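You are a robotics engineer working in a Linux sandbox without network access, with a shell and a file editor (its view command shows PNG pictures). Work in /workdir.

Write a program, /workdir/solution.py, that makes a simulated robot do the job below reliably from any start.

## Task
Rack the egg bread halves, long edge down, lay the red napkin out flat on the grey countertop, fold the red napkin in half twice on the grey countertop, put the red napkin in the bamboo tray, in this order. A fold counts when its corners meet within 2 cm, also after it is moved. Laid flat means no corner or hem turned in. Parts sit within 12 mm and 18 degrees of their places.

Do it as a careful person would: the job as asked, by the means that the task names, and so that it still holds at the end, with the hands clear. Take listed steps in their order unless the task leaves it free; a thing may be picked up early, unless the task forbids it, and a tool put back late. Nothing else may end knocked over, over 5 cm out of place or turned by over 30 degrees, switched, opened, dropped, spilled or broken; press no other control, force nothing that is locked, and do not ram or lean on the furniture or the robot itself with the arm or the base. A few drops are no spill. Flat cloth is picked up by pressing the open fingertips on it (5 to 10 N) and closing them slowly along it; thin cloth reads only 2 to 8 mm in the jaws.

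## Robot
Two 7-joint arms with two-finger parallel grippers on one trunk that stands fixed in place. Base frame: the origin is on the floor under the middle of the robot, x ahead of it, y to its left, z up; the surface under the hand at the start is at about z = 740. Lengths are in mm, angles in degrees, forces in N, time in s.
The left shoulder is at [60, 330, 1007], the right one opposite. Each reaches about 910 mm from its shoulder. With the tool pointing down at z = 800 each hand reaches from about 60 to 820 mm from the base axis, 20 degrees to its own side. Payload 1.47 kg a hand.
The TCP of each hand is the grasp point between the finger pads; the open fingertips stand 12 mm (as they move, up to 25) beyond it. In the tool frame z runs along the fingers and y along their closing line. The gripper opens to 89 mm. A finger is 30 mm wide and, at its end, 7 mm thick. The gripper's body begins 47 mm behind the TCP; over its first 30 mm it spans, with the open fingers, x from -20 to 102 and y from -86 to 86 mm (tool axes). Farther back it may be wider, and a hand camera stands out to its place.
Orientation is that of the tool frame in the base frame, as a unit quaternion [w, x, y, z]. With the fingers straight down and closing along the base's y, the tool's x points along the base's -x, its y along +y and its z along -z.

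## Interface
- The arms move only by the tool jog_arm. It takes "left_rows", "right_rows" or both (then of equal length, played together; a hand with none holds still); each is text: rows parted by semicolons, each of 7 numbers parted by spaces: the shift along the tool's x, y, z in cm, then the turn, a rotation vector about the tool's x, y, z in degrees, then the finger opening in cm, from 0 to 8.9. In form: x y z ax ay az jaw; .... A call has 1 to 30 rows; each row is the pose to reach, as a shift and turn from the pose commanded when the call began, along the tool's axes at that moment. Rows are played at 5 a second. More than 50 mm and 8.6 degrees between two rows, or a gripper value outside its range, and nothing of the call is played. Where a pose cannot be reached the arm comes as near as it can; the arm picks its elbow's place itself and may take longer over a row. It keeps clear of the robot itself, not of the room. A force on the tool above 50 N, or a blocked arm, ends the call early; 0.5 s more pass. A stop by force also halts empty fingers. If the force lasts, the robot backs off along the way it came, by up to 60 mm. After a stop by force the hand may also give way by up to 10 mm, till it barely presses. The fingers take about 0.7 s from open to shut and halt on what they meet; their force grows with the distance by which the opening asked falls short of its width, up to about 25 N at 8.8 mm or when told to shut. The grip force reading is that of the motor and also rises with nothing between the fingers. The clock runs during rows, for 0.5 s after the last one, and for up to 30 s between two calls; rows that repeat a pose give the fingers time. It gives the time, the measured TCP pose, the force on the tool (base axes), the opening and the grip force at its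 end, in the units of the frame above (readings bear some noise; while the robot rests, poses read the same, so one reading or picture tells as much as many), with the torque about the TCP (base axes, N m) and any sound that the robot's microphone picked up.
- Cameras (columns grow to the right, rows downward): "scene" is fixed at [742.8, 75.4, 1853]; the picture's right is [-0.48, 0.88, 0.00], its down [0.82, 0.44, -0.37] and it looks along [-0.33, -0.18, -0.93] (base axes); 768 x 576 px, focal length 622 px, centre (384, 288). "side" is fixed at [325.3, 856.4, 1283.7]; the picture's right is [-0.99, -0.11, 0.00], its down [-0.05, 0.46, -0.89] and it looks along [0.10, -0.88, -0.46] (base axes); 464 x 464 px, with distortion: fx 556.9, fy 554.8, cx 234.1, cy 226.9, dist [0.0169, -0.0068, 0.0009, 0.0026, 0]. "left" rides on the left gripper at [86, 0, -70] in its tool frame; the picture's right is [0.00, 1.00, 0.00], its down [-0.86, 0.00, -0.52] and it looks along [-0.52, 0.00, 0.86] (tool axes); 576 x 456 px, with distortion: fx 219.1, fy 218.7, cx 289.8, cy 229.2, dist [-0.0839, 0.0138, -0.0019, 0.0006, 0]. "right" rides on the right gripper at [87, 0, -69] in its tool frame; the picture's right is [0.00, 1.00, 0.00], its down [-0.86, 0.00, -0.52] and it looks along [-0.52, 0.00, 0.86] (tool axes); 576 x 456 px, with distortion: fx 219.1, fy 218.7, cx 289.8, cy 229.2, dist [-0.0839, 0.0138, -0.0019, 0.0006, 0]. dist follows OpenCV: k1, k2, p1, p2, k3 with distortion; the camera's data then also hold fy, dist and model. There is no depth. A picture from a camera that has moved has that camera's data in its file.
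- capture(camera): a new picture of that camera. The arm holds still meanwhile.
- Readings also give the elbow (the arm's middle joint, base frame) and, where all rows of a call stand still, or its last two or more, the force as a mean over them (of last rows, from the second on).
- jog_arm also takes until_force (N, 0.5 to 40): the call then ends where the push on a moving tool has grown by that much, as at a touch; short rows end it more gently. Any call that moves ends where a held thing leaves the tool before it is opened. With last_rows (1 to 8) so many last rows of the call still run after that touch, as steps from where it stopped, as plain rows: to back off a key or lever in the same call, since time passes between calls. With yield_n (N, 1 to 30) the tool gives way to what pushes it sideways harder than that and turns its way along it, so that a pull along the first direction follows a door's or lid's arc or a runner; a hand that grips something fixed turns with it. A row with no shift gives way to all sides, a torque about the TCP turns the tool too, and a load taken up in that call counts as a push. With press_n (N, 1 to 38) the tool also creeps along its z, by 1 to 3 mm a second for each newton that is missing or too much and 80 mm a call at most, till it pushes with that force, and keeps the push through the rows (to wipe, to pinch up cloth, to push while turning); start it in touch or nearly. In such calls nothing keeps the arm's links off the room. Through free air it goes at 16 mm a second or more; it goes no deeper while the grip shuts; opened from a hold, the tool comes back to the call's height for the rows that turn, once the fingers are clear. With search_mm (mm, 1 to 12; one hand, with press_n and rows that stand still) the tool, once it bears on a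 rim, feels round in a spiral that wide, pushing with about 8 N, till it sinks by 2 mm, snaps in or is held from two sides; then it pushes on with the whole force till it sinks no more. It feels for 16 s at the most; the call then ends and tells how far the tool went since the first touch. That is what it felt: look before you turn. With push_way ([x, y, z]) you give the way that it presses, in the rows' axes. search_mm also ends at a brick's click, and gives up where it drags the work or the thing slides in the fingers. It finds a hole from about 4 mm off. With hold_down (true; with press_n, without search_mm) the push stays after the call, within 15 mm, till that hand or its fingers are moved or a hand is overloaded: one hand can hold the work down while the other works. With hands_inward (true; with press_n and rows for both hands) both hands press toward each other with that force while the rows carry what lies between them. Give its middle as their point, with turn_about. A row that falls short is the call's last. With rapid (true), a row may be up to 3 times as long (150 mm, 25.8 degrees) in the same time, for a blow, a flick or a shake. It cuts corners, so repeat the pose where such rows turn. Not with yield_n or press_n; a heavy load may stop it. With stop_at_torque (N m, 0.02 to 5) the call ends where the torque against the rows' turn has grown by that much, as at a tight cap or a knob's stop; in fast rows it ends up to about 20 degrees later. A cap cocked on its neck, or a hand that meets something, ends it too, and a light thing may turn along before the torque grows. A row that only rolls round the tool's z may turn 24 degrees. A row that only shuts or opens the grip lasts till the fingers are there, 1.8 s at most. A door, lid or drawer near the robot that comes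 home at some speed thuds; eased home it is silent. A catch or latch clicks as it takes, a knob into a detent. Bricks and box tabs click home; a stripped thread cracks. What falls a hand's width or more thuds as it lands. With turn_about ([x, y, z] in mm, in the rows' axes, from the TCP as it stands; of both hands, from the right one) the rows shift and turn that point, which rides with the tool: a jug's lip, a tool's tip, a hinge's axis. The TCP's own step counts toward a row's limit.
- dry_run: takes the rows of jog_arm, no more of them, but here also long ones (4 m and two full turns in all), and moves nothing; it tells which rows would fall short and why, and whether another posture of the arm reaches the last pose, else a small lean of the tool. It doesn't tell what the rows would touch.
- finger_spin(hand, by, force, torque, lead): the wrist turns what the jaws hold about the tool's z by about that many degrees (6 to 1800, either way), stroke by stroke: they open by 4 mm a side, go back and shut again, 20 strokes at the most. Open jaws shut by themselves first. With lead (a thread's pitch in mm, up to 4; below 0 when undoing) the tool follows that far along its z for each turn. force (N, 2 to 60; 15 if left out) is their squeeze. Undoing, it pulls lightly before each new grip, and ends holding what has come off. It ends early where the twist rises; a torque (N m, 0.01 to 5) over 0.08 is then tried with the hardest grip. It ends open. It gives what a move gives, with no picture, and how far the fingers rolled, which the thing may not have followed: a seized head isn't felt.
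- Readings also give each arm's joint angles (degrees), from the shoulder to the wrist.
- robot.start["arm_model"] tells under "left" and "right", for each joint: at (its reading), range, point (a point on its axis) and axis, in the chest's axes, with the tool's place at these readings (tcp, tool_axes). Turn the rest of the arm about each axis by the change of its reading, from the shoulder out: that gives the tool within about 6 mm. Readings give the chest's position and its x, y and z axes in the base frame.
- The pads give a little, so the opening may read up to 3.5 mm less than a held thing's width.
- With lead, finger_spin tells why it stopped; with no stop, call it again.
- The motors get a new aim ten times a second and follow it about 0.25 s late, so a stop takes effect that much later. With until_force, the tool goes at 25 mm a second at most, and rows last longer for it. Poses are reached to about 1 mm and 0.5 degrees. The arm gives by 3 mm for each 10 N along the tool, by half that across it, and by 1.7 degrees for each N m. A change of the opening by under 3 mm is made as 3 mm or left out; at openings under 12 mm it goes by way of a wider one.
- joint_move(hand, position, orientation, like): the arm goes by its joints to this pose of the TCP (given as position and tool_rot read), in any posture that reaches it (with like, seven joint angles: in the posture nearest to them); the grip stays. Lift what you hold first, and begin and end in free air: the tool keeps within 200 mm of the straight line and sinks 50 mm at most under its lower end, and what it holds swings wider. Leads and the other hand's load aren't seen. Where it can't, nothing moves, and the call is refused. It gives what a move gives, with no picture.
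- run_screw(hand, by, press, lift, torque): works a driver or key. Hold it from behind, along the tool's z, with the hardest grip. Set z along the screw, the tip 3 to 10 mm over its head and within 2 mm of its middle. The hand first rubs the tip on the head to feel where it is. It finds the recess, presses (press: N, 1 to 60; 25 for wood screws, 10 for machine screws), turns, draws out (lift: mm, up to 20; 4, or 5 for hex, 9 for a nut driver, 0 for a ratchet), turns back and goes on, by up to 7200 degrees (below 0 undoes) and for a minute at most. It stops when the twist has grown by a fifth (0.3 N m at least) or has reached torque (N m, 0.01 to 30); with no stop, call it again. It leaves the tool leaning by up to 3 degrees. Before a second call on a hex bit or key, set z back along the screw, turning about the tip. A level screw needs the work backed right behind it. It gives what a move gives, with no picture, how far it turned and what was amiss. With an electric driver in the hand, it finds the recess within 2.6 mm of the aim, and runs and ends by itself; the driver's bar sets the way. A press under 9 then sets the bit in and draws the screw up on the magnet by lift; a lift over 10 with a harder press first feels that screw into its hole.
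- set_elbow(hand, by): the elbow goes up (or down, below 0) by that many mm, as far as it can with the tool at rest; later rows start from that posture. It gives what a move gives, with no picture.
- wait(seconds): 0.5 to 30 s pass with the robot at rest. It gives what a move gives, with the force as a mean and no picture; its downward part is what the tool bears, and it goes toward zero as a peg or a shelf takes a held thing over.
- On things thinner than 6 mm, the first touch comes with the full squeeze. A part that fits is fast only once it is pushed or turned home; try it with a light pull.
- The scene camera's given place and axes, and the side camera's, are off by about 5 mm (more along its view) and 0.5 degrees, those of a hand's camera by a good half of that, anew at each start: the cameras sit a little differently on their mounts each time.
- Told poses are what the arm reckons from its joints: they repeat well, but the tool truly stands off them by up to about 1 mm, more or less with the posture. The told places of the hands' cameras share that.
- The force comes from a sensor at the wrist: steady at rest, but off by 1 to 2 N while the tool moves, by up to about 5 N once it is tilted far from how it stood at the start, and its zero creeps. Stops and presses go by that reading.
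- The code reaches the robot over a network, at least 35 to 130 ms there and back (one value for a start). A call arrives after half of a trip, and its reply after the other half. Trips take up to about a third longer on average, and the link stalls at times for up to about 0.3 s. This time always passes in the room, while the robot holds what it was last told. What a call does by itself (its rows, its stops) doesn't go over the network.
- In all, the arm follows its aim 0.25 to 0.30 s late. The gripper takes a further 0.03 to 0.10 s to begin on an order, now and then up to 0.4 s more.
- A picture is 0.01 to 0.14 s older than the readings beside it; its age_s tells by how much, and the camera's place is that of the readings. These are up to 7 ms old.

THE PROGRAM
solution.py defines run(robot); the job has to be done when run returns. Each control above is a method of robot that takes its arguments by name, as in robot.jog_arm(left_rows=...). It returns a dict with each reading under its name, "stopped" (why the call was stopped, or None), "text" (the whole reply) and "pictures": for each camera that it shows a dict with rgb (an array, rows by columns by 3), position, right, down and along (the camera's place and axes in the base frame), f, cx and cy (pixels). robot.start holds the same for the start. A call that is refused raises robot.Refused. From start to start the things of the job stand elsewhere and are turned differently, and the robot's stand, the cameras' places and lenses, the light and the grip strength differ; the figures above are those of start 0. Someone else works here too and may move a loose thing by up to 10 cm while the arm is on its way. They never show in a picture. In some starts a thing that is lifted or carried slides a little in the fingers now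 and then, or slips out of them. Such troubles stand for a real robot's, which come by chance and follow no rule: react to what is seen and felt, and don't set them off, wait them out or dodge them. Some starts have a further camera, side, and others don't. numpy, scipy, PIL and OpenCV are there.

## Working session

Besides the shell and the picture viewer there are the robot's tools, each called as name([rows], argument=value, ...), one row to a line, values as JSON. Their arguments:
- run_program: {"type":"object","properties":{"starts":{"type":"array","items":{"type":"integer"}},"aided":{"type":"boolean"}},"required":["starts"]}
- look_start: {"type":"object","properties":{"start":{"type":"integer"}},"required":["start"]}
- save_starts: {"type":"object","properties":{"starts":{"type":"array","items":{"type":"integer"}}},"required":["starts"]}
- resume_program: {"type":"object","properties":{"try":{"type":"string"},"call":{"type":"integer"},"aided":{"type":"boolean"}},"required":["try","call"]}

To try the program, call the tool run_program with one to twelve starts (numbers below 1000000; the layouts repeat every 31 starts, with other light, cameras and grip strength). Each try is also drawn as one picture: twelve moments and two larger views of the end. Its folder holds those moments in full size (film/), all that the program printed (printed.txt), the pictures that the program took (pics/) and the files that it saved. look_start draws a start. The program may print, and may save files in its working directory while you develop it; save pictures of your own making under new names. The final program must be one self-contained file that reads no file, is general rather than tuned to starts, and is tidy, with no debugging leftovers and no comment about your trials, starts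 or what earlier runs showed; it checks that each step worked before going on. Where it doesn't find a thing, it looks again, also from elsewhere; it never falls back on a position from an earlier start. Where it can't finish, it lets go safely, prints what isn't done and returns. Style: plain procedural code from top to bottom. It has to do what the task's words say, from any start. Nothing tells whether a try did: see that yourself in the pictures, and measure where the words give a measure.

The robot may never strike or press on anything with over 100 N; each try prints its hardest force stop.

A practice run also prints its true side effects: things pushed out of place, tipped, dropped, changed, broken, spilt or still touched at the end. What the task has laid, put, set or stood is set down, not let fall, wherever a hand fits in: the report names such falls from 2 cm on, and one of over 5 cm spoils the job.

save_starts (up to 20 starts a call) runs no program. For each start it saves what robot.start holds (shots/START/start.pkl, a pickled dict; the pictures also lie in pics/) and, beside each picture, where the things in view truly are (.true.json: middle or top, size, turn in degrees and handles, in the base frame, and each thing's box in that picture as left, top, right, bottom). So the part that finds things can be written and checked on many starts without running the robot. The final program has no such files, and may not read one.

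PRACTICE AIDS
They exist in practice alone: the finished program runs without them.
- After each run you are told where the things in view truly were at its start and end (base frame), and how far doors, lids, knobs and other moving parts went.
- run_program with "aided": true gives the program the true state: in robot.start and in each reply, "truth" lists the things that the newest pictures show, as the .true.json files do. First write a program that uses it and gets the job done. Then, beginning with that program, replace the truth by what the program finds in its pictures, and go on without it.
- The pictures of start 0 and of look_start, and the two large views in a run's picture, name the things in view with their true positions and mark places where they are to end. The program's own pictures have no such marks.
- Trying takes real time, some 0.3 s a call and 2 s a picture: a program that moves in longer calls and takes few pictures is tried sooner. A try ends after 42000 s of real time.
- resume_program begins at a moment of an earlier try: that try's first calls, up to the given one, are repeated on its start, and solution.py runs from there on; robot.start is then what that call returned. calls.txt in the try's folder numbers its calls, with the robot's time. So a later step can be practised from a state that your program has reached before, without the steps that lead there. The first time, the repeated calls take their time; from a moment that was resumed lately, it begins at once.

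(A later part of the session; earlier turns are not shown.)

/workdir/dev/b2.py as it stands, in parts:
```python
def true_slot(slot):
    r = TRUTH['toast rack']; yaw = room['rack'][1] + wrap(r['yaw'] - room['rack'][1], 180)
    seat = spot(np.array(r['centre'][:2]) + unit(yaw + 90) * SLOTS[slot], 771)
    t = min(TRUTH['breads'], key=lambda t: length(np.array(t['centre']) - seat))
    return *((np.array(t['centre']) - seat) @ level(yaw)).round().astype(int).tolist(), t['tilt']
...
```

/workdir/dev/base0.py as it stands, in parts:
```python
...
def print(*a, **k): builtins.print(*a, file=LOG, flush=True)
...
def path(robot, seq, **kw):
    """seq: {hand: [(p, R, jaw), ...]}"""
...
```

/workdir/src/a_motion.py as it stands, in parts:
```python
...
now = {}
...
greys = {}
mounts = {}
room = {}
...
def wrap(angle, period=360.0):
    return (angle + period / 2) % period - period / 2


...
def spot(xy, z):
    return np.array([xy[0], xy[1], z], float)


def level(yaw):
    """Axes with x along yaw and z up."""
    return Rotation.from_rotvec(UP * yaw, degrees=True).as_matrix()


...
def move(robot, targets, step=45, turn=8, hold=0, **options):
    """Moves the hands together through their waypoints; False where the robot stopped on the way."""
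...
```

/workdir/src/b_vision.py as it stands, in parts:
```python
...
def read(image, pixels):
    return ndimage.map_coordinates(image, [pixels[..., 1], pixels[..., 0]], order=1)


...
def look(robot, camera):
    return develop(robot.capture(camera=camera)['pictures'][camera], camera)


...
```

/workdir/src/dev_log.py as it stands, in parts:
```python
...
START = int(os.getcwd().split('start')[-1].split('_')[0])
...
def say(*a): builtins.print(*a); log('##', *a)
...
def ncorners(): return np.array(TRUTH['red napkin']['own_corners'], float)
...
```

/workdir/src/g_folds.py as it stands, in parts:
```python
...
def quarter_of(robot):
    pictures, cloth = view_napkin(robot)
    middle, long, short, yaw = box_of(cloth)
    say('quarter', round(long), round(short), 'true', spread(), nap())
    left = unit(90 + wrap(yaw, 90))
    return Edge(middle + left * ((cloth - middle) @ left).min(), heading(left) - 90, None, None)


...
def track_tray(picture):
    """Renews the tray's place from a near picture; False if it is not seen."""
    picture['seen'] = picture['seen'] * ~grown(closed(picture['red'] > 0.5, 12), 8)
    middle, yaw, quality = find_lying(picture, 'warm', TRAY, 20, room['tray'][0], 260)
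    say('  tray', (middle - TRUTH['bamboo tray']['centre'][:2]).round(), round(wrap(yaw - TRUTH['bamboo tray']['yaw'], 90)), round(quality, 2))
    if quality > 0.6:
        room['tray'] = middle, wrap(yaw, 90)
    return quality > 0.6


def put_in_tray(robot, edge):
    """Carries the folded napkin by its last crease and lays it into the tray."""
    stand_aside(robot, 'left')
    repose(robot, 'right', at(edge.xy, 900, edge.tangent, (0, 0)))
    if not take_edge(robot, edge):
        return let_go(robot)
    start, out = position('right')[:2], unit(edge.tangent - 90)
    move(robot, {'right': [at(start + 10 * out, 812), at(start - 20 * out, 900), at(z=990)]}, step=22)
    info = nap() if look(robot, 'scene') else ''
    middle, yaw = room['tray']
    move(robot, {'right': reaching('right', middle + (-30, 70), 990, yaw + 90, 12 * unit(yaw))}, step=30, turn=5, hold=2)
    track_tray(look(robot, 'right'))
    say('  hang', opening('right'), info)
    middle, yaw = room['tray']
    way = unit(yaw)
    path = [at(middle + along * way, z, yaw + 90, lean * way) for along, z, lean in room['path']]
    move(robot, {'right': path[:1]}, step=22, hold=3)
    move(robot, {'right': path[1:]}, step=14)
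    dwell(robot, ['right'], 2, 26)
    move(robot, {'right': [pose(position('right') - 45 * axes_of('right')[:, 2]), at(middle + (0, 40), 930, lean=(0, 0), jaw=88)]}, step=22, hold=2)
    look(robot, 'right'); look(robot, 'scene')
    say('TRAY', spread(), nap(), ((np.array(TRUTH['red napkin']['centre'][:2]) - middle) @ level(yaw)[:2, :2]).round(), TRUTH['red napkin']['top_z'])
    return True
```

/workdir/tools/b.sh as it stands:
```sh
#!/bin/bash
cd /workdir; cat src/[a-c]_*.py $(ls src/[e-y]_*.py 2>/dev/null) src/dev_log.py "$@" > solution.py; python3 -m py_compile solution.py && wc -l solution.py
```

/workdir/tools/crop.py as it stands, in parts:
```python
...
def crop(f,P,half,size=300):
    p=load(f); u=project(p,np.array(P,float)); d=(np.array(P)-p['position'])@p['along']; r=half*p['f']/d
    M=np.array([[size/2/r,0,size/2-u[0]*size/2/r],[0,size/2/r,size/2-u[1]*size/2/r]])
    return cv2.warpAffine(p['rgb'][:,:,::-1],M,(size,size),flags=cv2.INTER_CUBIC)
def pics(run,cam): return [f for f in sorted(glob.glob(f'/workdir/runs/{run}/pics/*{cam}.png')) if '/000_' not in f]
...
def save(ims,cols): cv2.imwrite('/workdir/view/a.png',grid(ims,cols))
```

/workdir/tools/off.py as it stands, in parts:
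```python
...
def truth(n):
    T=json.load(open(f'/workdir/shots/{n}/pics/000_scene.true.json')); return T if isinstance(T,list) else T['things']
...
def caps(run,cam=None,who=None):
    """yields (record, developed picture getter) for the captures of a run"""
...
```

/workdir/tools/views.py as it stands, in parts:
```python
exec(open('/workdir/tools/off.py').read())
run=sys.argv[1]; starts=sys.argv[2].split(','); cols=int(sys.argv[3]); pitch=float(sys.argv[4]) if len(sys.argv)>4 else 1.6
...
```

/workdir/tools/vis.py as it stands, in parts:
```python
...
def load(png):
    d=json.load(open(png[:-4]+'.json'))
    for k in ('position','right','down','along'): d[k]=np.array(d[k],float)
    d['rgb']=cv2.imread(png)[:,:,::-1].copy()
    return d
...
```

```bash
cd /workdir; cat src/c_bread.py; ls runs | tail -30; ls runs/029_start38 runs/029_start38/film; cat runs/029_start38/printed.txt
```

```text
# ---------------------------------------------------------------- the bread
#
# A half that lies flat can only be taken across its width, and has to be held by its faces to go into a slot.
# So the right hand passes it to the left, which rolls it upright and gives it back.
# A half's axes are its length, width and thickness.

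PASS_TILT = 25
TO_LEFT = np.array([0, *unit(PASS_TILT)])
PASS_UP = np.array([0, *unit(PASS_TILT + 90)])
SOFT = 4


def spanned(lengthwise, widthwise):
    return np.stack([lengthwise, widthwise, np.cross(lengthwise, widthwise)], 1)


def passing_place():
    return np.array([430, max(room['wall'] + 440, -380), 880])


def held_as(middle, axes):
    """A thing's place and axes as the right tool sees them."""
    back = axes_of('right').T
    return back @ (middle - position('right')), back @ axes


def bringing(held, middle, axes):
    """The waypoint at which the right hand has what it holds at this place."""
    tool = axes @ held[1].T
    return pose(middle - tool @ held[0], tool)


def holds(hand, size):
    return abs(opening(hand) - size) < 4.5 and now[hand + '_grasp_force'] > 2.5


def grip(robot, hand, size):
    """Closes softly on bread of this size."""
    dwell(robot, [hand], 2, size - SOFT)
    return holds(hand, size)


def off_the_wall(point, yaw):
    """Of the two yaws with this closing line, one that suits the wrist and keeps the camera off the wall."""
    yaw = easy_yaw('right', point, yaw)
    return yaw + 180 if point[1] + 104 * unit(yaw)[1] - 22 * abs(unit(yaw)[0]) < room['wall'] + 15 else yaw


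def draw_nearer(robot, middle):
    """Rests the fingertips on a half that is too far off to grip and slides it in."""
    way = outward('right', middle)
    out = spot(unit(way), 0)
    tip = spot(middle, TABLE + BREAD[2])
    axes = frame(way, reach_lean('right', tip, 10))
    start = tip + 15 * axes[:, 0] - tip_length(24) * axes[:, 2]
    pull = length(middle - shoulder('right')[:2]) - 690
    move(robot, {'right': [pose(start - 30 * out + 60 * UP, axes, 24), pose(start + 15 * UP)]})
    move(robot, {'right': pose(start - 8 * UP)}, step=2, until_force=1.5)
    down = (axes_of('right').T @ -UP).tolist()
    move(robot, {'right': pose(position('right') - pull * out)}, step=10, press_n=3, push_way=down)
    move(robot, {'right': at(z=start[2] + 60)}, step=20)
    return middle - pull * unit(way)


def lay_flat(robot, middle, yaw):
    """Pushes a half that stands on edge or lies on something sideways, so that it comes to lie on the countertop."""
    way = unit(yaw + 90) if unit(yaw + 90)[1] < 0 else unit(yaw - 90)
    way = -way if middle[1] + 110 * way[1] < room['tray'][0][1] + 120 else way
    start = middle - 45 * way
    lean = reach_lean('right', spot(start, 800))
    repose(robot, 'right', at(start, 900, off_the_wall(start, yaw), lean))
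    move(robot, {'right': at(z=840, jaw=10)})
    move(robot, {'right': at(z=TABLE + 48)}, step=5, until_force=3)
    move(robot, {'right': [at(start + 85 * way), at(z=880)]}, step=12)


def pick_bread(robot, middle, yaw):
    """Takes the half near this place across its width and lifts it; returns how it is held, or None."""
    for _ in range(5):
        yaw = off_the_wall(middle, yaw)
        leans = leans_to_reach('right', spot(middle, TABLE + 8), yaw, 6)
        axes = frame(yaw, sum(leans) if leans else reach_lean('right', spot(middle, TABLE + 40)))
        tip = spot(middle - 6 * unit(yaw), TABLE + 2.5 + 15 * abs(axes[2, 0]) + 28 * abs(axes[2, 1]))
        down = tip - tip_length(BREAD[1]) * axes[:, 2]
        above = down - 75 * axes[:, 2]
        if length(position('right') - above) > 90:
            repose(robot, 'right', pose(spot(above - 20 * axes[:, 2], 890), axes))
        move(robot, {'right': pose(above, axes, 64)}, hold=1)
        found = loose(flat_breads(look(robot, 'right'), middle, 190))
        if not found:
            return None
        seen, heads = min(found, key=lambda bread: length(bread[0] - middle))
        shift, turn = seen - middle, wrap(heads - yaw, 180)
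        middle, yaw = seen, yaw + turn
        room['breads'] = [bread for bread in room['breads'] if length(bread[0] - middle) > 30]
        if length(shift) > 20 or abs(turn) > 12:
            continue
        if not leans:
            middle = draw_nearer(robot, middle)
            continue
        axes = level(turn) @ axes
        down = tip + spot(shift, 0) - tip_length(BREAD[1]) * axes[:, 2]
        move(robot, {'right': pose(down - 22 * axes[:, 2], axes)}, step=30)
        move(robot, {'right': pose(down)}, step=4, until_force=5)
        short = position('right')[2] - down[2]
        if short < 9 and grip(robot, 'right', BREAD[1]):
            held = held_as(spot(middle, TABLE + short + BREAD[2] / 2), level(yaw))
            move(robot, {'right': pose(spot(down - 30 * axes[:, 2], 885))}, step=30)
            if holds('right', BREAD[1]):
                return held
        say('  pick', round(short), opening('right'))
        dwell(robot, ['right'], 2, 64)
        move(robot, {'right': pose(above)})
        if short >= 9:
            lay_flat(robot, middle, yaw)
    return None


def left_beside(gap, yaw=KEEP, jaw=KEEP):
    """The left hand's waypoint on the line along which it takes a half by its end."""
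    point = passing_place() + TO_LEFT * (BREAD[0] / 2 - 22 + tip_length(BREAD[2]) + gap)
    return at(point, point[2], yaw, (0, 90 - PASS_TILT), jaw)


def pass_to_left(robot, held, axes, size):
    """The right hand, which grips this size, gives its half to the left."""
    roll = 0 if size == BREAD[1] else 90
    move(robot, {'left': left_beside(110, roll, 38)})
    if not (repose(robot, 'right', bringing(held, passing_place(), axes)) and holds('right', size)):
        return False
    move(robot, {'left': [left_beside(35), left_beside(15), left_beside(0)]})
    if not grip(robot, 'left', BREAD[2]):
        dwell(robot, ['left'], 2, 38)
        move(robot, {'left': left_beside(110)})
        return False
    dwell(robot, ['right'], 2, size + 15)
    move(robot, {'right': pose(position('right') - 55 * axes_of('right')[:, 2])}, step=30)
    return holds('left', BREAD[2])


def take_upright(robot, tilt):
    """The right hand takes the half from the left by its faces, leaning back from its camera by tilt."""
    side = -1 if tilt < 0 else 1
    axes = frame(90 * side, (0, -PASS_TILT - abs(tilt)))
    for depth in np.array([13, 19]) - 5 * math.sin(math.radians(abs(tilt))):
        point = passing_place() + PASS_UP * (BREAD[1] / 2 - depth) - tip_length(BREAD[2]) * axes[:, 2]
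        move(robot, {'left': left_beside(0, 90), 'right': pose(point - 45 * axes[:, 2], axes, 38)})
        if not holds('left', BREAD[2]):
            return None
        if move(robot, {'right': pose(point)}, step=20) and grip(robot, 'right', BREAD[2]):
            held = held_as(passing_place(), spanned(side * TO_LEFT, PASS_UP))
            dwell(robot, ['left'], 2, 38)
            move(robot, {'left': left_beside(60)})
            return held if holds('right', BREAD[2]) else None
        dwell(robot, ['right'], 2, 38)
    move(robot, {'right': pose(point - 60 * axes[:, 2])})
    return None


def put_back(robot):
    """Sets any half that a hand still holds down on the countertop, and leaves both hands open and clear."""
    for hand in ('right', 'left'):
        if now[hand + '_grasp_force'] > 2.5 and opening(hand) > 12:
            if hand == 'left':
                stand_aside(robot, 'right')
            place = passing_place()[:2] + (0, -110 if hand == 'right' else -40)
            move(robot, {hand: at(place, 860, 0 if hand == 'left' else KEEP, (0, 45 if hand == 'left' else 0))})
            move(robot, {hand: at(z=TABLE + 20)}, step=5, until_force=4)
            dwell(robot, [hand], 3, opening(hand) + 20)
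            move(robot, {hand: pose(position(hand) - 90 * axes_of(hand)[:, 2])}, step=25)
    move(robot, {'right': at(z=max(position('right')[2], 890))})


def seat_of(slot):
    """Where the middle of a half that stands in this slot is."""
    middle, yaw = room['rack']
    return spot(middle + unit(yaw + 90) * SLOTS[slot], TABLE + PLATE[2] + BREAD[1] / 2 + 1)


def track_rack(picture):
    """Renews the rack's place from a near picture; returns how far that shifted it, or None if it is not seen."""
    middle, yaw = room['rack']
    found = rack_in(picture, room['rack'])
    if not found:
        return None
    room['rack'] = found[0], yaw + wrap(found[1] - yaw, 180)
    return length(found[0] - middle) + abs(room['rack'][1] - yaw)


def inspect_rack(robot):
    """Looks at the rack from near by, till it is where it was thought to be."""
    for _ in range(4):
        middle, yaw = room['rack']
        way = outward('right', middle)
        point = spot(middle - 15 * unit(way), 900)
        repose(robot, 'right', at(point, point[2], way, reach_lean('right', point)))
        dwell(robot, ['right'], 1, 88)
        if track_rack(look(robot, 'right')) is None:
            found = search(robot, rack_in)
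            if not found:
                break
            room['rack'] = found[0], yaw + wrap(found[1] - yaw, 180)
        elif length(room['rack'][0] - middle) < 30:
            return
    raise Trouble('the rack was not found')


def way_into(slot):
    """The tool's yaw for this slot, its lean back from the camera, and its lean across the slot."""
    seat = seat_of(slot)
    yaw = off_the_wall(seat, room['rack'][1])
    leans = leans_to_reach('right', seat + 40 * UP, yaw, 16)
    if not leans:
        raise Trouble('the rack is out of reach')
    return yaw, -leans[0] @ unit(yaw), leans[1]


def let_stand(robot, slot, axes):
    """Lets go of a half in its slot, looks at it, and shifts it along the slot if it is off."""
    for _ in range(3):
        down = position('right')
        dwell(robot, ['right'], 2, BREAD[2] + 7)
        move(robot, {'right': pose(down + 50 * axes[:, 1] - 25 * axes_of('right')[:, 2])}, step=20, hold=1)
        picture = look(robot, 'right')
        track_rack(picture)
        off = slot_offset(picture, seat_of(slot)) * spot(unit(room['rack'][1]), 0)
        say('  seen', round(off[:2] @ unit(room['rack'][1])), 'true', *true_slot(slot))
        if length(off) < 8:
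            return
        move(robot, {'right': pose(down + 20 * axes[:, 1])}, step=25)
        move(robot, {'right': pose(down - 2 * UP)}, step=3, until_force=3)
        if grip(robot, 'right', BREAD[2]):
            move(robot, {'right': [pose(down + 6 * UP), pose(down + 6 * UP - off)]}, step=6)
            move(robot, {'right': pose(down - off - 2 * UP)}, step=2.5, until_force=3)
    dwell(robot, ['right'], 2, BREAD[2] + 7)
    move(robot, {'right': pose(position('right') + 70 * axes[:, 1])}, step=20)


def stand_in(robot, held, tilt, slot):
    """Lowers the held half into a slot and lets go; False if it is still held or was lost."""
    sideways = [0, 3, -3]
    for _ in range(6):
        yaw, needed, across = way_into(slot)
        if abs(needed) > 8 and abs(needed) - tilt * np.sign(needed) > 8:
            return False
        axes = Rotation.from_rotvec([-across[1], across[0], 0], degrees=True).as_matrix() @ spanned(spot(unit(yaw), 0), UP)
        over = seat_of(slot) + 60 * axes[:, 1] - 12 * np.sign(tilt) * axes[:, 0]
        if length(position('right') - over) > 110:
            repose(robot, 'right', bringing(held, over + 30 * UP - tilt * axes[:, 0], axes))
        move(robot, {'right': bringing(held, over, axes)}, step=30, hold=1)
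        shift = track_rack(look(robot, 'right')) if holds('right', BREAD[2]) else None
        if shift is None:
            return False
        if shift > 12:
            continue
        axes = level(wrap(room['rack'][1] - yaw, 180)) @ axes
        seat = seat_of(slot) - 8 * spot(axes[:, 1], 0) + 1.5 * UP + sideways.pop(0) * axes[:, 2]
        move(robot, {'right': bringing(held, seat + 52 * axes[:, 1], axes)}, step=25)
        move(robot, {'right': [bringing(held, seat + height * axes[:, 1], axes) for height in (*range(48, 15, -4), *np.arange(15, -1, -2.5))]},
             until_force=3)
        short = (position('right') + axes_of('right') @ held[0] - seat)[2]
        if short > 5 or tilt: say('  in', slot, 'short', round(short), 'tilt', round(tilt), round(length(across)))
        if short < 17:
            let_stand(robot, slot, axes)
            return True
        if not sideways:
            break
    move(robot, {'right': bringing(held, over, axes)}, step=25)
    return False


def rack_one(robot, held, free):
    """Turns the half in the right hand upright and stands it in one of the free slots."""
    axes, size = spanned(TO_LEFT, np.cross(PASS_UP, TO_LEFT)), BREAD[1]
    for attempt in range(3):
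        if not pass_to_left(robot, held, axes, size):
            break
        if attempt:
            move(robot, {'right': at(z=position('right')[2] + 30)})
            inspect_rack(robot)
            free.append(free.pop(0))
            repose(robot, 'right', at(passing_place()[:2] - (0, 70), 980, 90, (0, -PASS_TILT)))
        tilt = way_into(free[0])[1]
        held = take_upright(robot, tilt)
        if held and stand_in(robot, held, tilt, free[0]):
            return free.pop(0)
        if not (held and holds('right', BREAD[2])):
            break
        axes, size = spanned((-1 if tilt < 0 else 1) * TO_LEFT, PASS_UP), BREAD[2]
    say('  lost', attempt, opening('right'), opening('left'), str(now['stopped'])[:70])
    put_back(robot)


def rack_breads(robot):
    """Stands every bread half in the rack; returns how many slots stay free."""
    waiting = left_beside(190, 0, 38)
    repose(robot, 'left', waiting)
    inspect_rack(robot)
    free, failures = list(range(len(SLOTS))), 0
    for _ in range(4 * len(SLOTS)):
        if not free:
            break
        room['breads'] = room['breads'] or (failures < 2 and search(robot, breads_in)) or []
        if not room['breads']:
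            strays = search(robot, strays_in)
            if not strays:
                break
            lay_flat(robot, *strays[0])
            room['breads'], failures = strays[:1], 0
        room['breads'].sort(key=lambda bread: length(bread[0] - shoulder('right')[:2]))
        if length(position('left') - waiting[:3]) > 200:
            repose(robot, 'left', waiting)
        move(robot, {'left': waiting})
        held = pick_bread(robot, *room['breads'].pop(0))
        failures = 0 if held else failures + 1
        if held:
            rack_one(robot, held, free)
        else: say('  no pick')
    return len(free)
027_start23
027_start25
027_start3
027_start4
027_start5
027_start7
028_start1
028_start10
028_start11
028_start14
028_start16
028_start2
028_start20
028_start25
028_start3
028_start5
028_start7
028_start8
029_start32
029_start33
029_start34
029_start36
029_start38
029_start39
029_start41
029_start42
029_start45
029_start47
029_start51
029_start56
runs/029_start38:
calls.txt
caps.pkl
film
film.png
log.txt
pics
printed.txt
solution.py

runs/029_start38/film:
00_0s.png
01_17s.png
02_35s.png
03_54s.png
04_74s.png
05_94s.png
06_107s.png
07_130s.png
08_155s.png
09_188s.png
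10_221s.png
11_238s.png
view 0.33 [89, 74]
  pair 1 1
  grips 2.0 4.0
  gap 128 136 2.0 1.6
view 0.56 [89, 89, 84, 81]
  pair 1 2
  grips 2.0 2.0
  gap 191 240 2.0 2.0
view 1.0 [89, 87, 86, 85]
  aim right (0.91, [0.0, -0.0])
  aim left (0.9, [-2.0, -3.0])
  grips 2.0 2.0
half 340 170 [0.88, 0.87] true [2, 4]
  aim left (0.89, [-2.0, 0.0])
  M 11 50 2.8
  E 3.2 2.8 [[542,-73,741],[543,190,741],[544,192,742],[544,-71,742]]
quarter 172 172 true 15 [[583,42,741],[584,43,742],[586,41,742],[587,28,741]]
  edge 3.6
  tray [1. 2.] 0 0.84
  hang 3.6 [[542,-102,805],[541,-86,802],[553,-99,813],[548,-115,810]]
TRAY 57 [[381,-378,746],[372,-388,746],[376,-377,747],[429,-383,746]] [ 4. -0.] 772.0
```

View /workdir/runs/029_start38/film.png

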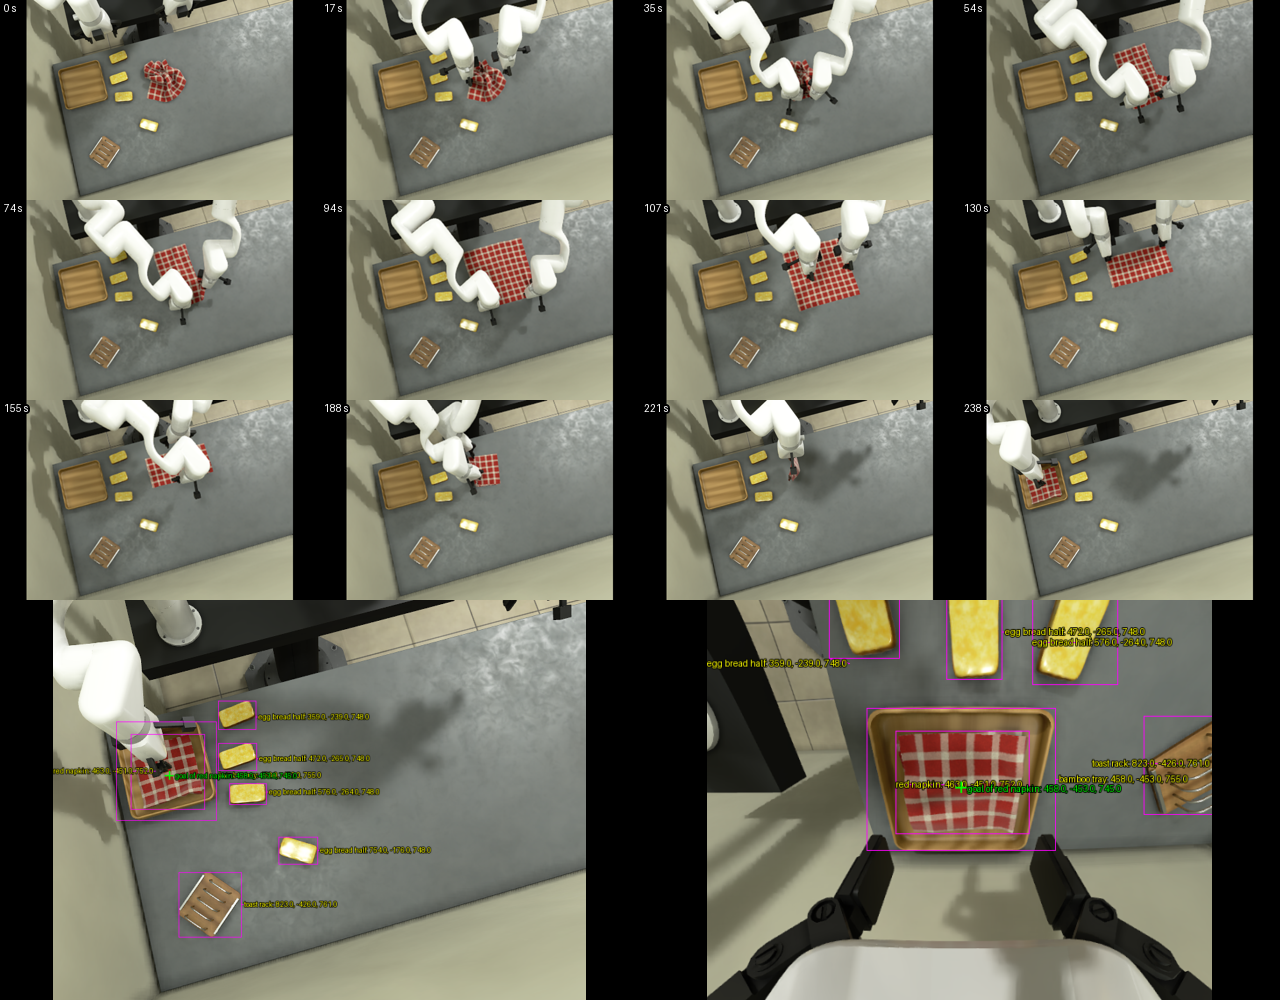

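```bash
cd /workdir; tail -32 runs/029_start38/log.txt | cut -c1-220; ls runs/029_start38/pics | tail -8; cat tools/crop.py tools/mont.py tools/vis.py
```

```text
90 1445s t=187.8 fold_again jog  |l [404,-80,779] y-180 l-22,-20 F[0.5,0.2,-0.5] j25.6/0.0 q7=-91 |r [527,-81,779] y-0 l-4,-20 F[-0.2,-0.3,0.0] j26.4/0.0 q7=-1
91 1460s t=190.0 together jog  |l [404,-109,900] y180 l-22,-10 F[0.4,0.5,-0.4] j25.6/0.1 q7=-100 |r [526,-111,890] y0 l-3,-10 F[-0.1,-0.1,-0.4] j26.4/0.1 q7=17
92 1467s t=192.4 fold_again jog  |l [384,60,941] y-140 l-0,0 F[0.4,-0.2,-0.5] j25.6/0.2 q7=-101 |r [546,-110,919] y0 l0,-0 F[-0.4,-0.3,0.1] j26.4/0.0 q7=26
93 1469s t=193.6 view_napkin jog  |l [384,60,941] y-140 l-0,0 F[0.2,0.1,-0.7] j88.4/0.2 q7=-101
94 1484s t=198.7 view_napkin joi hand=left |l [475,83,935] y90 l0,0 F[-0.2,0.2,-0.2] j88.4/0.1 q7=121
95 1487s t=199.9 view_napkin jog  |r [546,-110,920] y0 l0,-0 F[-0.4,-0.3,0.0] j88.0/0.0 q7=26
96 1493s t=202.5 view_napkin joi hand=right |r [475,-87,935] y-90 l-0,0 F[-0.3,-0.3,0.1] j88.0/0.0 q7=121
97 1494s t=None view_napkin cap camera=left nap [[583,42,741],[584,43,742],[586,41,742],[587,28,741]] 0.26
98 1496s t=None view_napkin cap camera=right nap [[583,42,741],[584,43,742],[586,41,742],[587,28,741]] 0.26
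## quarter 172 172 true 15 [[583,42,741],[584,43,742],[586,41,742],[587,28,741]]
99 1498s t=203.6 stand_aside jog  |l [475,83,935] y90 l0,0 F[0.1,0.2,-0.2] j88.4/0.1 q7=121
100 1507s t=207.3 stand_aside joi hand=left |l [360,480,980] y-0 l-0,0 F[0.1,0.5,-0.4] j88.4/0.0 q7=-27
101 1513s t=209.7 put_in_tray joi hand=right |r [481,-113,900] y-8 l0,-0 F[-0.2,-0.1,0.1] j88.0/0.0 q7=36
102 1516s t=210.7 take_edge jog  |r [481,-113,826] y-8 l-0,0 F[-0.3,0.1,0.5] j30.0/0.0 q7=38
103 1522s t=211.9 take_edge jog  |r [481,-113,771] y-8 l-0,0 F[-0.2,-0.4,-0.1] j30.0/0.1 q7=39
104 1533s t=213.1 take_edge jog press_n=6 |r [482,-112,767] y-8 l-0,-0 F[-0.7,0.4,5.2] j30.4/1.3 q7=39
105 1570s t=215.9 take_edge jog press_n=6 |r [484,-101,767] y-8 l-0,0 F[0.2,-1.4,4.9] j3.6/28.1 q7=40
106 1587s t=217.5 take_edge jog  |r [483,-101,767] y-8 l0,0 F[0.1,-0.5,0.7] j3.6/28.0 q7=40
##   edge 3.6
107 1618s t=220.7 put_in_tray jog  |r [485,-81,990] y-8 l0,0 F[-0.2,-0.4,-0.7] j3.6/27.9 q7=39
108 1620s t=None put_in_tray cap camera=scene nap [[542,-102,805],[541,-86,802],[553,-99,813],[548,-115,810]] 0.06
109 1681s t=226.5 put_in_tray jog  |r [424,-385,989] y90 l12,0 F[-0.1,-0.2,-0.5] j3.6/27.7 q7=-95
110 1682s t=None put_in_tray cap camera=right nap [[433,-323,804],[422,-328,802],[434,-316,814],[443,-315,810]] 0.06
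##   tray [1. 2.] 0 0.84
##   hang 3.6 [[542,-102,805],[541,-86,802],[553,-99,813],[548,-115,810]]
111 1709s t=229.1 put_in_tray jog  |r [374,-451,950] y91 l12,-0 F[-0.2,0.0,-0.6] j3.6/28.4 q7=-103
112 1758s t=233.5 put_in_tray jog  |r [538,-451,782] y90 l20,0 F[-0.2,0.0,-0.4] j3.6/28.4 q7=-106
113 1768s t=234.9 put_in_tray jog  |r [538,-451,783] y90 l20,0 F[-0.3,-0.1,-0.4] j25.6/0.0 q7=-106
114 1776s t=237.8 put_in_tray jog  |r [458,-410,930] y90 l-0,-0 F[-0.1,-0.2,-0.2] j88.4/0.1 q7=-100
115 1777s t=None put_in_tray cap camera=right nap [[381,-378,746],[372,-388,746],[376,-377,747],[429,-383,746]] 0.24
116 1778s t=None put_in_tray cap camera=scene nap [[381,-378,746],[372,-388,746],[376,-377,747],[429,-383,746]] 0.24
## TRAY 57 [[381,-378,746],[372,-388,746],[376,-377,747],[429,-383,746]] [ 4. -0.] 772.0
136_scene.json
136_scene.png
138_right.json
138_right.png
144_right.json
144_right.png
145_scene.json
145_scene.png
import sys; sys.path.insert(0,'/workdir/tools')
from vis import *
def crop(f,P,half,size=300):
    p=load(f); u=project(p,np.array(P,float)); d=(np.array(P)-p['position'])@p['along']; r=half*p['f']/d
    M=np.array([[size/2/r,0,size/2-u[0]*size/2/r],[0,size/2/r,size/2-u[1]*size/2/r]])
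    return cv2.warpAffine(p['rgb'][:,:,::-1],M,(size,size),flags=cv2.INTER_CUBIC)
def pics(run,cam): return [f for f in sorted(glob.glob(f'/workdir/runs/{run}/pics/*{cam}.png')) if '/000_' not in f]
def fing(f,size=300): return cv2.resize(cv2.imread(f)[80:380,140:440],(size,size))
def save(ims,cols): cv2.imwrite('/workdir/view/a.png',grid(ims,cols))
import cv2,sys,numpy as np
def mont(files,cols,scale,out,labels=None):
    ims=[cv2.imread(f) for f in files]
    h=max(i.shape[0] for i in ims);w=max(i.shape[1] for i in ims)
    h=int(h*scale);w=int(w*scale)
    rows=(len(ims)+cols-1)//cols
    M=np.zeros((rows*h,cols*w,3),np.uint8)
    for k,i in enumerate(ims):
        i=cv2.resize(i,None,fx=scale,fy=scale,interpolation=cv2.INTER_AREA if scale<1 else cv2.INTER_CUBIC)[:h,:w]
        cv2.putText(i,labels[k] if labels else files[k].split('/')[-1],(4,16),0,0.5,(255,0,255),1)
        M[k//cols*h:k//cols*h+i.shape[0],k%cols*w:k%cols*w+i.shape[1]]=i
    cv2.imwrite(out,M)
if __name__=='__main__':
    mont(sys.argv[4:],int(sys.argv[2]),float(sys.argv[3]),sys.argv[1])
import cv2, json, numpy as np, glob, os, sys
def load(png):
    d=json.load(open(png[:-4]+'.json'))
    for k in ('position','right','down','along'): d[k]=np.array(d[k],float)
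    d['rgb']=cv2.imread(png)[:,:,::-1].copy()
    return d
def project(p,P):
    P=np.asarray(P,float)-p['position']
    z=P@p['along']; zz=np.maximum(z,1e-3); x=P@p['right']/zz; y=P@p['down']/zz
    r2=x*x+y*y
    if p.get('dist') is not None:
        k1,k2,p1,p2,k3=p['dist']; g=1+k1*r2+k2*r2*r2+k3*r2**3
        x,y=x*g+2*p1*x*y+p2*(r2+2*x*x), y*g+p1*(r2+2*y*y)+2*p2*x*y
    u=p['cx']+p['f']*x; v=p['cy']+p.get('fy',p['f'])*y
    bad=(z<1)|(r2>4)
    return np.stack([np.where(bad,-1e4,u),np.where(bad,-1e4,v)],-1)
def top(p,c,half=250,z=741,s=2):
    """image: up=+x, left=+y"""
    g=np.arange(-half,half,1/s)
    X,Y=np.meshgrid(c[0]-g,c[1]-g,indexing='ij')
    uv=project(p,np.stack([X,Y,np.full_like(X,z)],-1)).astype(np.float32)
    return cv2.remap(p['rgb'],uv[...,0],uv[...,1],cv2.INTER_CUBIC)
def topgrid(p,c,half=250,z=741,s=2,pts=()):
    im=top(p,c,half,z,s)[:,:,::-1].copy()
    for v in range(-1500,1500,50):
        r=int((half+c[0]-v)*s); q=int((half+c[1]-v)*s)
        if 0<r<im.shape[0]: cv2.line(im,(0,r),(8,r),(255,255,0),1); cv2.putText(im,str(v),(10,r+4),0,0.4,(255,255,0),1)
        if 0<q<im.shape[1]: cv2.line(im,(q,im.shape[0]-8),(q,im.shape[0]),(255,255,0),1); cv2.putText(im,str(v),(q-14,im.shape[0]-10),0,0.4,(255,255,0),1)
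    for k,P in enumerate(pts):
        a=(int((half+c[1]-P[1])*s),int((half+c[0]-P[0])*s)); cv2.circle(im,a,4,(0,255,0),1); cv2.putText(im,str(k),(a[0]+5,a[1]-5),0,0.5,(0,255,0),1)
    return im
def grid(ims,cols):
    h=max(i.shape[0] for i in ims);w=max(i.shape[1] for i in ims)
    M=np.zeros(((len(ims)+cols-1)//cols*h,cols*w,3),np.uint8)
    for k,i in enumerate(ims): M[k//cols*h:k//cols*h+i.shape[0],k%cols*w:k%cols*w+i.shape[1]]=i
    return M
```

```bash
cd /workdir; for s in 33 34 36 38 41 45 47; do echo == $s; grep -A9 quarter runs/029_start$s/printed.txt | grep -v '  tray'; grep 'stand_aside joi' runs/029_start$s/log.txt | tail -1 | cut -c1-40; done; tail -22 runs/029_start38/calls.txt | cut -c1-100
cat > /tmp/v.py <<'E'
exec(open('/workdir/tools/crop.py').read())
ims=[]
for s in (33,34,36,38,41,45,47):
    t=open(f'/workdir/runs/029_start{s}/printed.txt').read()
    if 'TRAY' not in t: continue
    f=pics(f'029_start{s}','right')
    ims.append(cv2.resize(cv2.imread(f[-1])[60:320,160:420],(390,390)))
save(ims,3)
E
python3 /tmp/v.py
```

```text
== 33
quarter 177 169 true 14 [[613,58,742],[611,55,746],[605,47,741],[606,54,741]]
  edge 4.0
  hang 4.0 [[602,-56,814],[591,-35,815],[601,-71,814],[599,-70,811]]
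TRAY 33 [[407,-373,746],[403,-378,751],[428,-357,746],[420,-361,747]] [ 4. -5.] 767.0
117 1619s t=222.1 stand_aside joi hand=l
== 34
== 36
quarter 171 171 true 17 [[564,47,742],[563,55,741],[564,54,743],[567,38,741]]
  edge 3.9
  hang 3.9 [[530,-87,807],[528,-79,804],[538,-78,812],[532,-96,808]]
TRAY 54 [[315,-387,746],[314,-387,746],[304,-382,746],[357,-393,746]] [ 7. -6.] 778.0
77 1043s t=155.7 stand_aside joi hand=le
== 38
quarter 172 172 true 15 [[583,42,741],[584,43,742],[586,41,742],[587,28,741]]
  edge 3.6
  hang 3.6 [[542,-102,805],[541,-86,802],[553,-99,813],[548,-115,810]]
TRAY 57 [[381,-378,746],[372,-388,746],[376,-377,747],[429,-383,746]] [ 4. -0.] 772.0
100 1507s t=207.3 stand_aside joi hand=l
== 41
quarter 175 172 true 20 [[577,49,741],[574,49,742],[574,44,744],[581,30,741]]
  edge 4.0
  hang 4.0 [[533,-93,801],[531,-74,801],[535,-86,812],[540,-105,809]]
TRAY 44 [[390,-585,746],[372,-601,746],[395,-592,749],[415,-592,746]] [ 5. -9.] 787.0
127 1771s t=258.7 stand_aside joi hand=l
== 45
quarter 170 169 true 11 [[593,32,741],[594,35,741],[592,34,743],[592,24,741]]
  edge 3.5
  hang 3.5 [[542,-104,803],[544,-84,800],[544,-83,810],[549,-112,806]]
TRAY 72 [[393,-508,746],[389,-490,749],[392,-482,752],[429,-544,747]] [4. 4.] 784.0
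122 1933s t=256.0 stand_aside joi hand=l
== 47
quarter 170 170 true 12 [[562,36,741],[569,41,742],[568,39,744],[568,29,741]]
  edge 3.7
  hang 3.7 [[516,-96,805],[523,-76,800],[530,-84,810],[523,-113,805]]
TRAY 50 [[283,-382,757],[259,-397,750],[261,-382,753],[308,-389,746]] [5. 3.] 775.0
143 2265s t=308.7 stand_aside joi hand=l
95 199.9 s jog_arm
96 202.5 s joint_move
97 202.6 s capture
98 202.7 s capture
99 203.6 s jog_arm
100 207.3 s joint_move
101 209.7 s joint_move
102 210.7 s jog_arm
103 211.9 s jog_arm
104 213.1 s jog_arm
105 215.9 s jog_arm
106 217.5 s jog_arm
107 220.7 s jog_arm
108 220.7 s capture
109 226.5 s jog_arm
110 226.6 s capture
111 229.1 s jog_arm
112 233.5 s jog_arm
113 234.9 s jog_arm
114 237.8 s jog_arm
115 237.9 s capture
116 238.0 s capture
```

View /workdir/view/a.png

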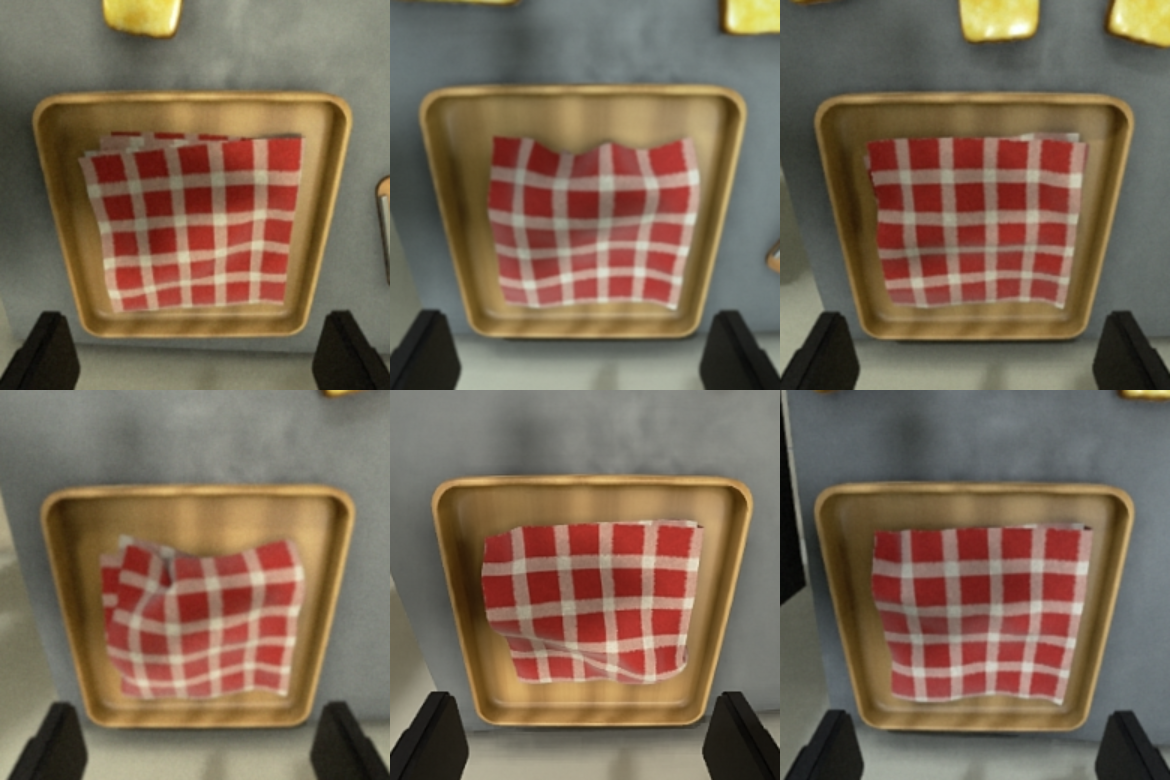

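```bash
cd /workdir; cat > /tmp/t.py <<'E'
exec(open('/workdir/tools/off.py').read())
R=[]
for n in range(31):
    T=truth(n); t=[x for x in T if x['name']=='bamboo tray']; r=[x for x in T if x['name']=='toast rack']
    if t: R.append((n,*np.round(t[0]['centre'][:2]).astype(int),round(wrap(t[0]['yaw'],90)),*(np.round(np.subtract(r[0]['centre'],t[0]['centre'])[:2]).astype(int) if r else ())))
print(' | '.join(' '.join(map(str,r)) for r in R))
E
python3 /tmp/t.py
python3 - <<'E'
import re
p='/workdir/src/g_folds.py'; s=open(p).read()
s=s.replace("""    move(robot, {'right': path[:1]}, step=22, hold=3)
    move(robot, {'right': path[1:]}, step=14)
""","""    move(robot, {'right': path[:2]}, step=22, hold=1)
    for leg in room['legs']:
        move(robot, {'right': path[slice(*leg)]}, step=14)
        look(robot, 'scene'); say('   ', ((ncorners() - spot(middle, 745)) @ level(yaw)).round().astype(int).tolist())
""")
open(p,'w').write(s)
E
cat > dev/t1.py <<'E'
def restore(run, n):
    fh = open(f'/workdir/runs/{run}/caps.pkl', 'rb'); best = None
    while True:
        try: r = pickle.load(fh)
        except EOFError: break
        if r['n'] <= n: best = r
    greys.update(best['greys']); mounts.update(best['mounts']); room.update(best['room'])
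    now['arm_model'] = best['now']['arm_model']; now['chest position'] = best['now']['chest position']
    for t in best['truth']: TRUTH[t['name']] = t
def main(robot):
    restore(f'029_start{START}', CALL[START])
    look(robot, 'scene')
    room['din'] = 16
    room['path'] = [(-140, 985, 22), (-150, 935, 22), (-100, 930, 22), (-55, 910, 22), (-15, 875, 22), (15, 830, 22), (45, 795, 20), (80, 783, 20)]
    room['legs'] = [(2, 3), (3, 5), (5, 7), (7, 8)]
    put_in_tray(robot, quarter_of(robot))
CALL = {36: 75, 38: 98, 45: 120, 47: 141, 41: 125, 33: 115}
E
tools/b.sh dev/t1.py; sed -n 70,78p runs/029_start36/calls.txt
```

```text
0 336 -463 -1 349 65 | 1 400 -410 0 221 -26 | 2 496 -434 4 227 20 | 3 420 -406 2 223 -24 | 4 438 -414 1 252 -13 | 5 369 -458 -1 247 -10 | 6 329 -362 2 365 50 | 7 458 -453 0 365 27 | 8 397 -398 -4 215 17 | 9 433 -420 2 342 -63 | 10 450 -660 0 354 71 | 11 460 -450 -3 302 11 | 12 400 -410 0 334 38 | 13 366 -444 -2 328 102 | 14 466 -557 -5 254 47 | 15 350 -360 0 213 13 | 16 340 -452 6 344 33 | 17 400 -410 0 212 25 | 18 404 -402 7 370 86 | 19 353 -460 2 246 29 | 20 500 -410 0 285 52 | 21 352 -400 -6 269 21 | 22 337 -406 -1 252 28 | 23 424 -347 -5 237 26 | 24 451 -418 10 275 -28 | 25 328 -866 -1 257 22 | 26 494 -348 0 225 36 | 27 516 -516 1 328 18 | 28 363 -463 -3 330 103 | 29 501 -405 2 239 35 | 30 438 -467 0 218 -46
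1440 solution.py
70 141.9 s jog_arm
71 147.0 s joint_move
72 148.2 s jog_arm
73 150.9 s joint_move
74 150.9 s capture
75 151.1 s capture
76 152.0 s jog_arm
77 155.7 s joint_move
78 158.2 s joint_move
```

resume_program(try="029_start36", call=75, aided=true)

```text
start 36: the program ran to its end; ended at 194 s after 32 calls; force stops 0; side effects: none; picture: runs/030_start36/film.png
truly, at the start (base frame, mm): toast rack middle [615.0, -469.0, 761.0], turned 153.0 degrees; egg bread half middle [290.0, -273.0, 748.0], turned -6.0 degrees; egg bread half middle [304.0, -159.0, 748.0], turned -178.0 degrees; egg bread half middle [506.0, -292.0, 748.0], turned -176.0 degrees; egg bread half middle [687.0, -312.0, 748.0], turned 112.0 degrees; red napkin middle [478.0, -71.0, 757.0], its own corners [[436.0, -106.0, 741.0], [381.0, -45.0, 750.0], [435.0, 17.0, 741.0], [585.0, -149.0, 741.0]], 32% lying open; grey countertop top [548.0, 153.0, 740.0], turned 90.0 degrees; napkin tray top [369.0, -458.0, 745.0], turned -91.0 degrees; bamboo tray middle [369.0, -458.0, 755.0], turned -91.0 degrees
truly, at the end (base frame, mm): toast rack middle [615.0, -469.0, 761.0], turned 153.0 degrees; egg bread half middle [290.0, -273.0, 748.0], turned -6.0 degrees; egg bread half middle [304.0, -159.0, 748.0], turned -178.0 degrees; egg bread half middle [506.0, -292.0, 748.0], turned -176.0 degrees; egg bread half middle [687.0, -312.0, 748.0], turned 112.0 degrees; red napkin middle [374.0, -456.0, 748.0], its own corners [[295.0, -376.0, 747.0], [289.0, -382.0, 747.0], [295.0, -378.0, 749.0], [301.0, -372.0, 746.0]], 26% lying open; grey countertop top [548.0, 153.0, 740.0], turned 90.0 degrees; napkin tray top [370.0, -458.0, 745.0], turned -91.0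 degrees; bamboo tray middle [370.0, -458.0, 755.0], turned -91.0 degrees
quarter 171 170 true 17 [[564,47,742],[563,55,741],[564,54,743],[567,38,741]]
  edge 3.6
  tray [2. 1.] 0 0.72
  hang 3.6 [[532,-87,809],[531,-78,806],[541,-73,812],[535,-100,809]]
    [[-122, 64, 6], [-125, 54, -1], [-123, 64, 9], [-118, 77, 11]]
    [[-132, 79, 4], [-137, 72, 0], [-136, 79, 10], [-126, 86, 9]]
    [[-106, 81, 7], [-106, 74, 20], [-103, 79, 17], [-101, 85, 1]]
    [[-78, 80, 2], [-84, 74, 2], [-78, 78, 4], [-72, 84, 1]]
TRAY 16 [[295,-376,747],[289,-382,747],[295,-378,749],[301,-372,746]] [3. 1.] 759.0
```

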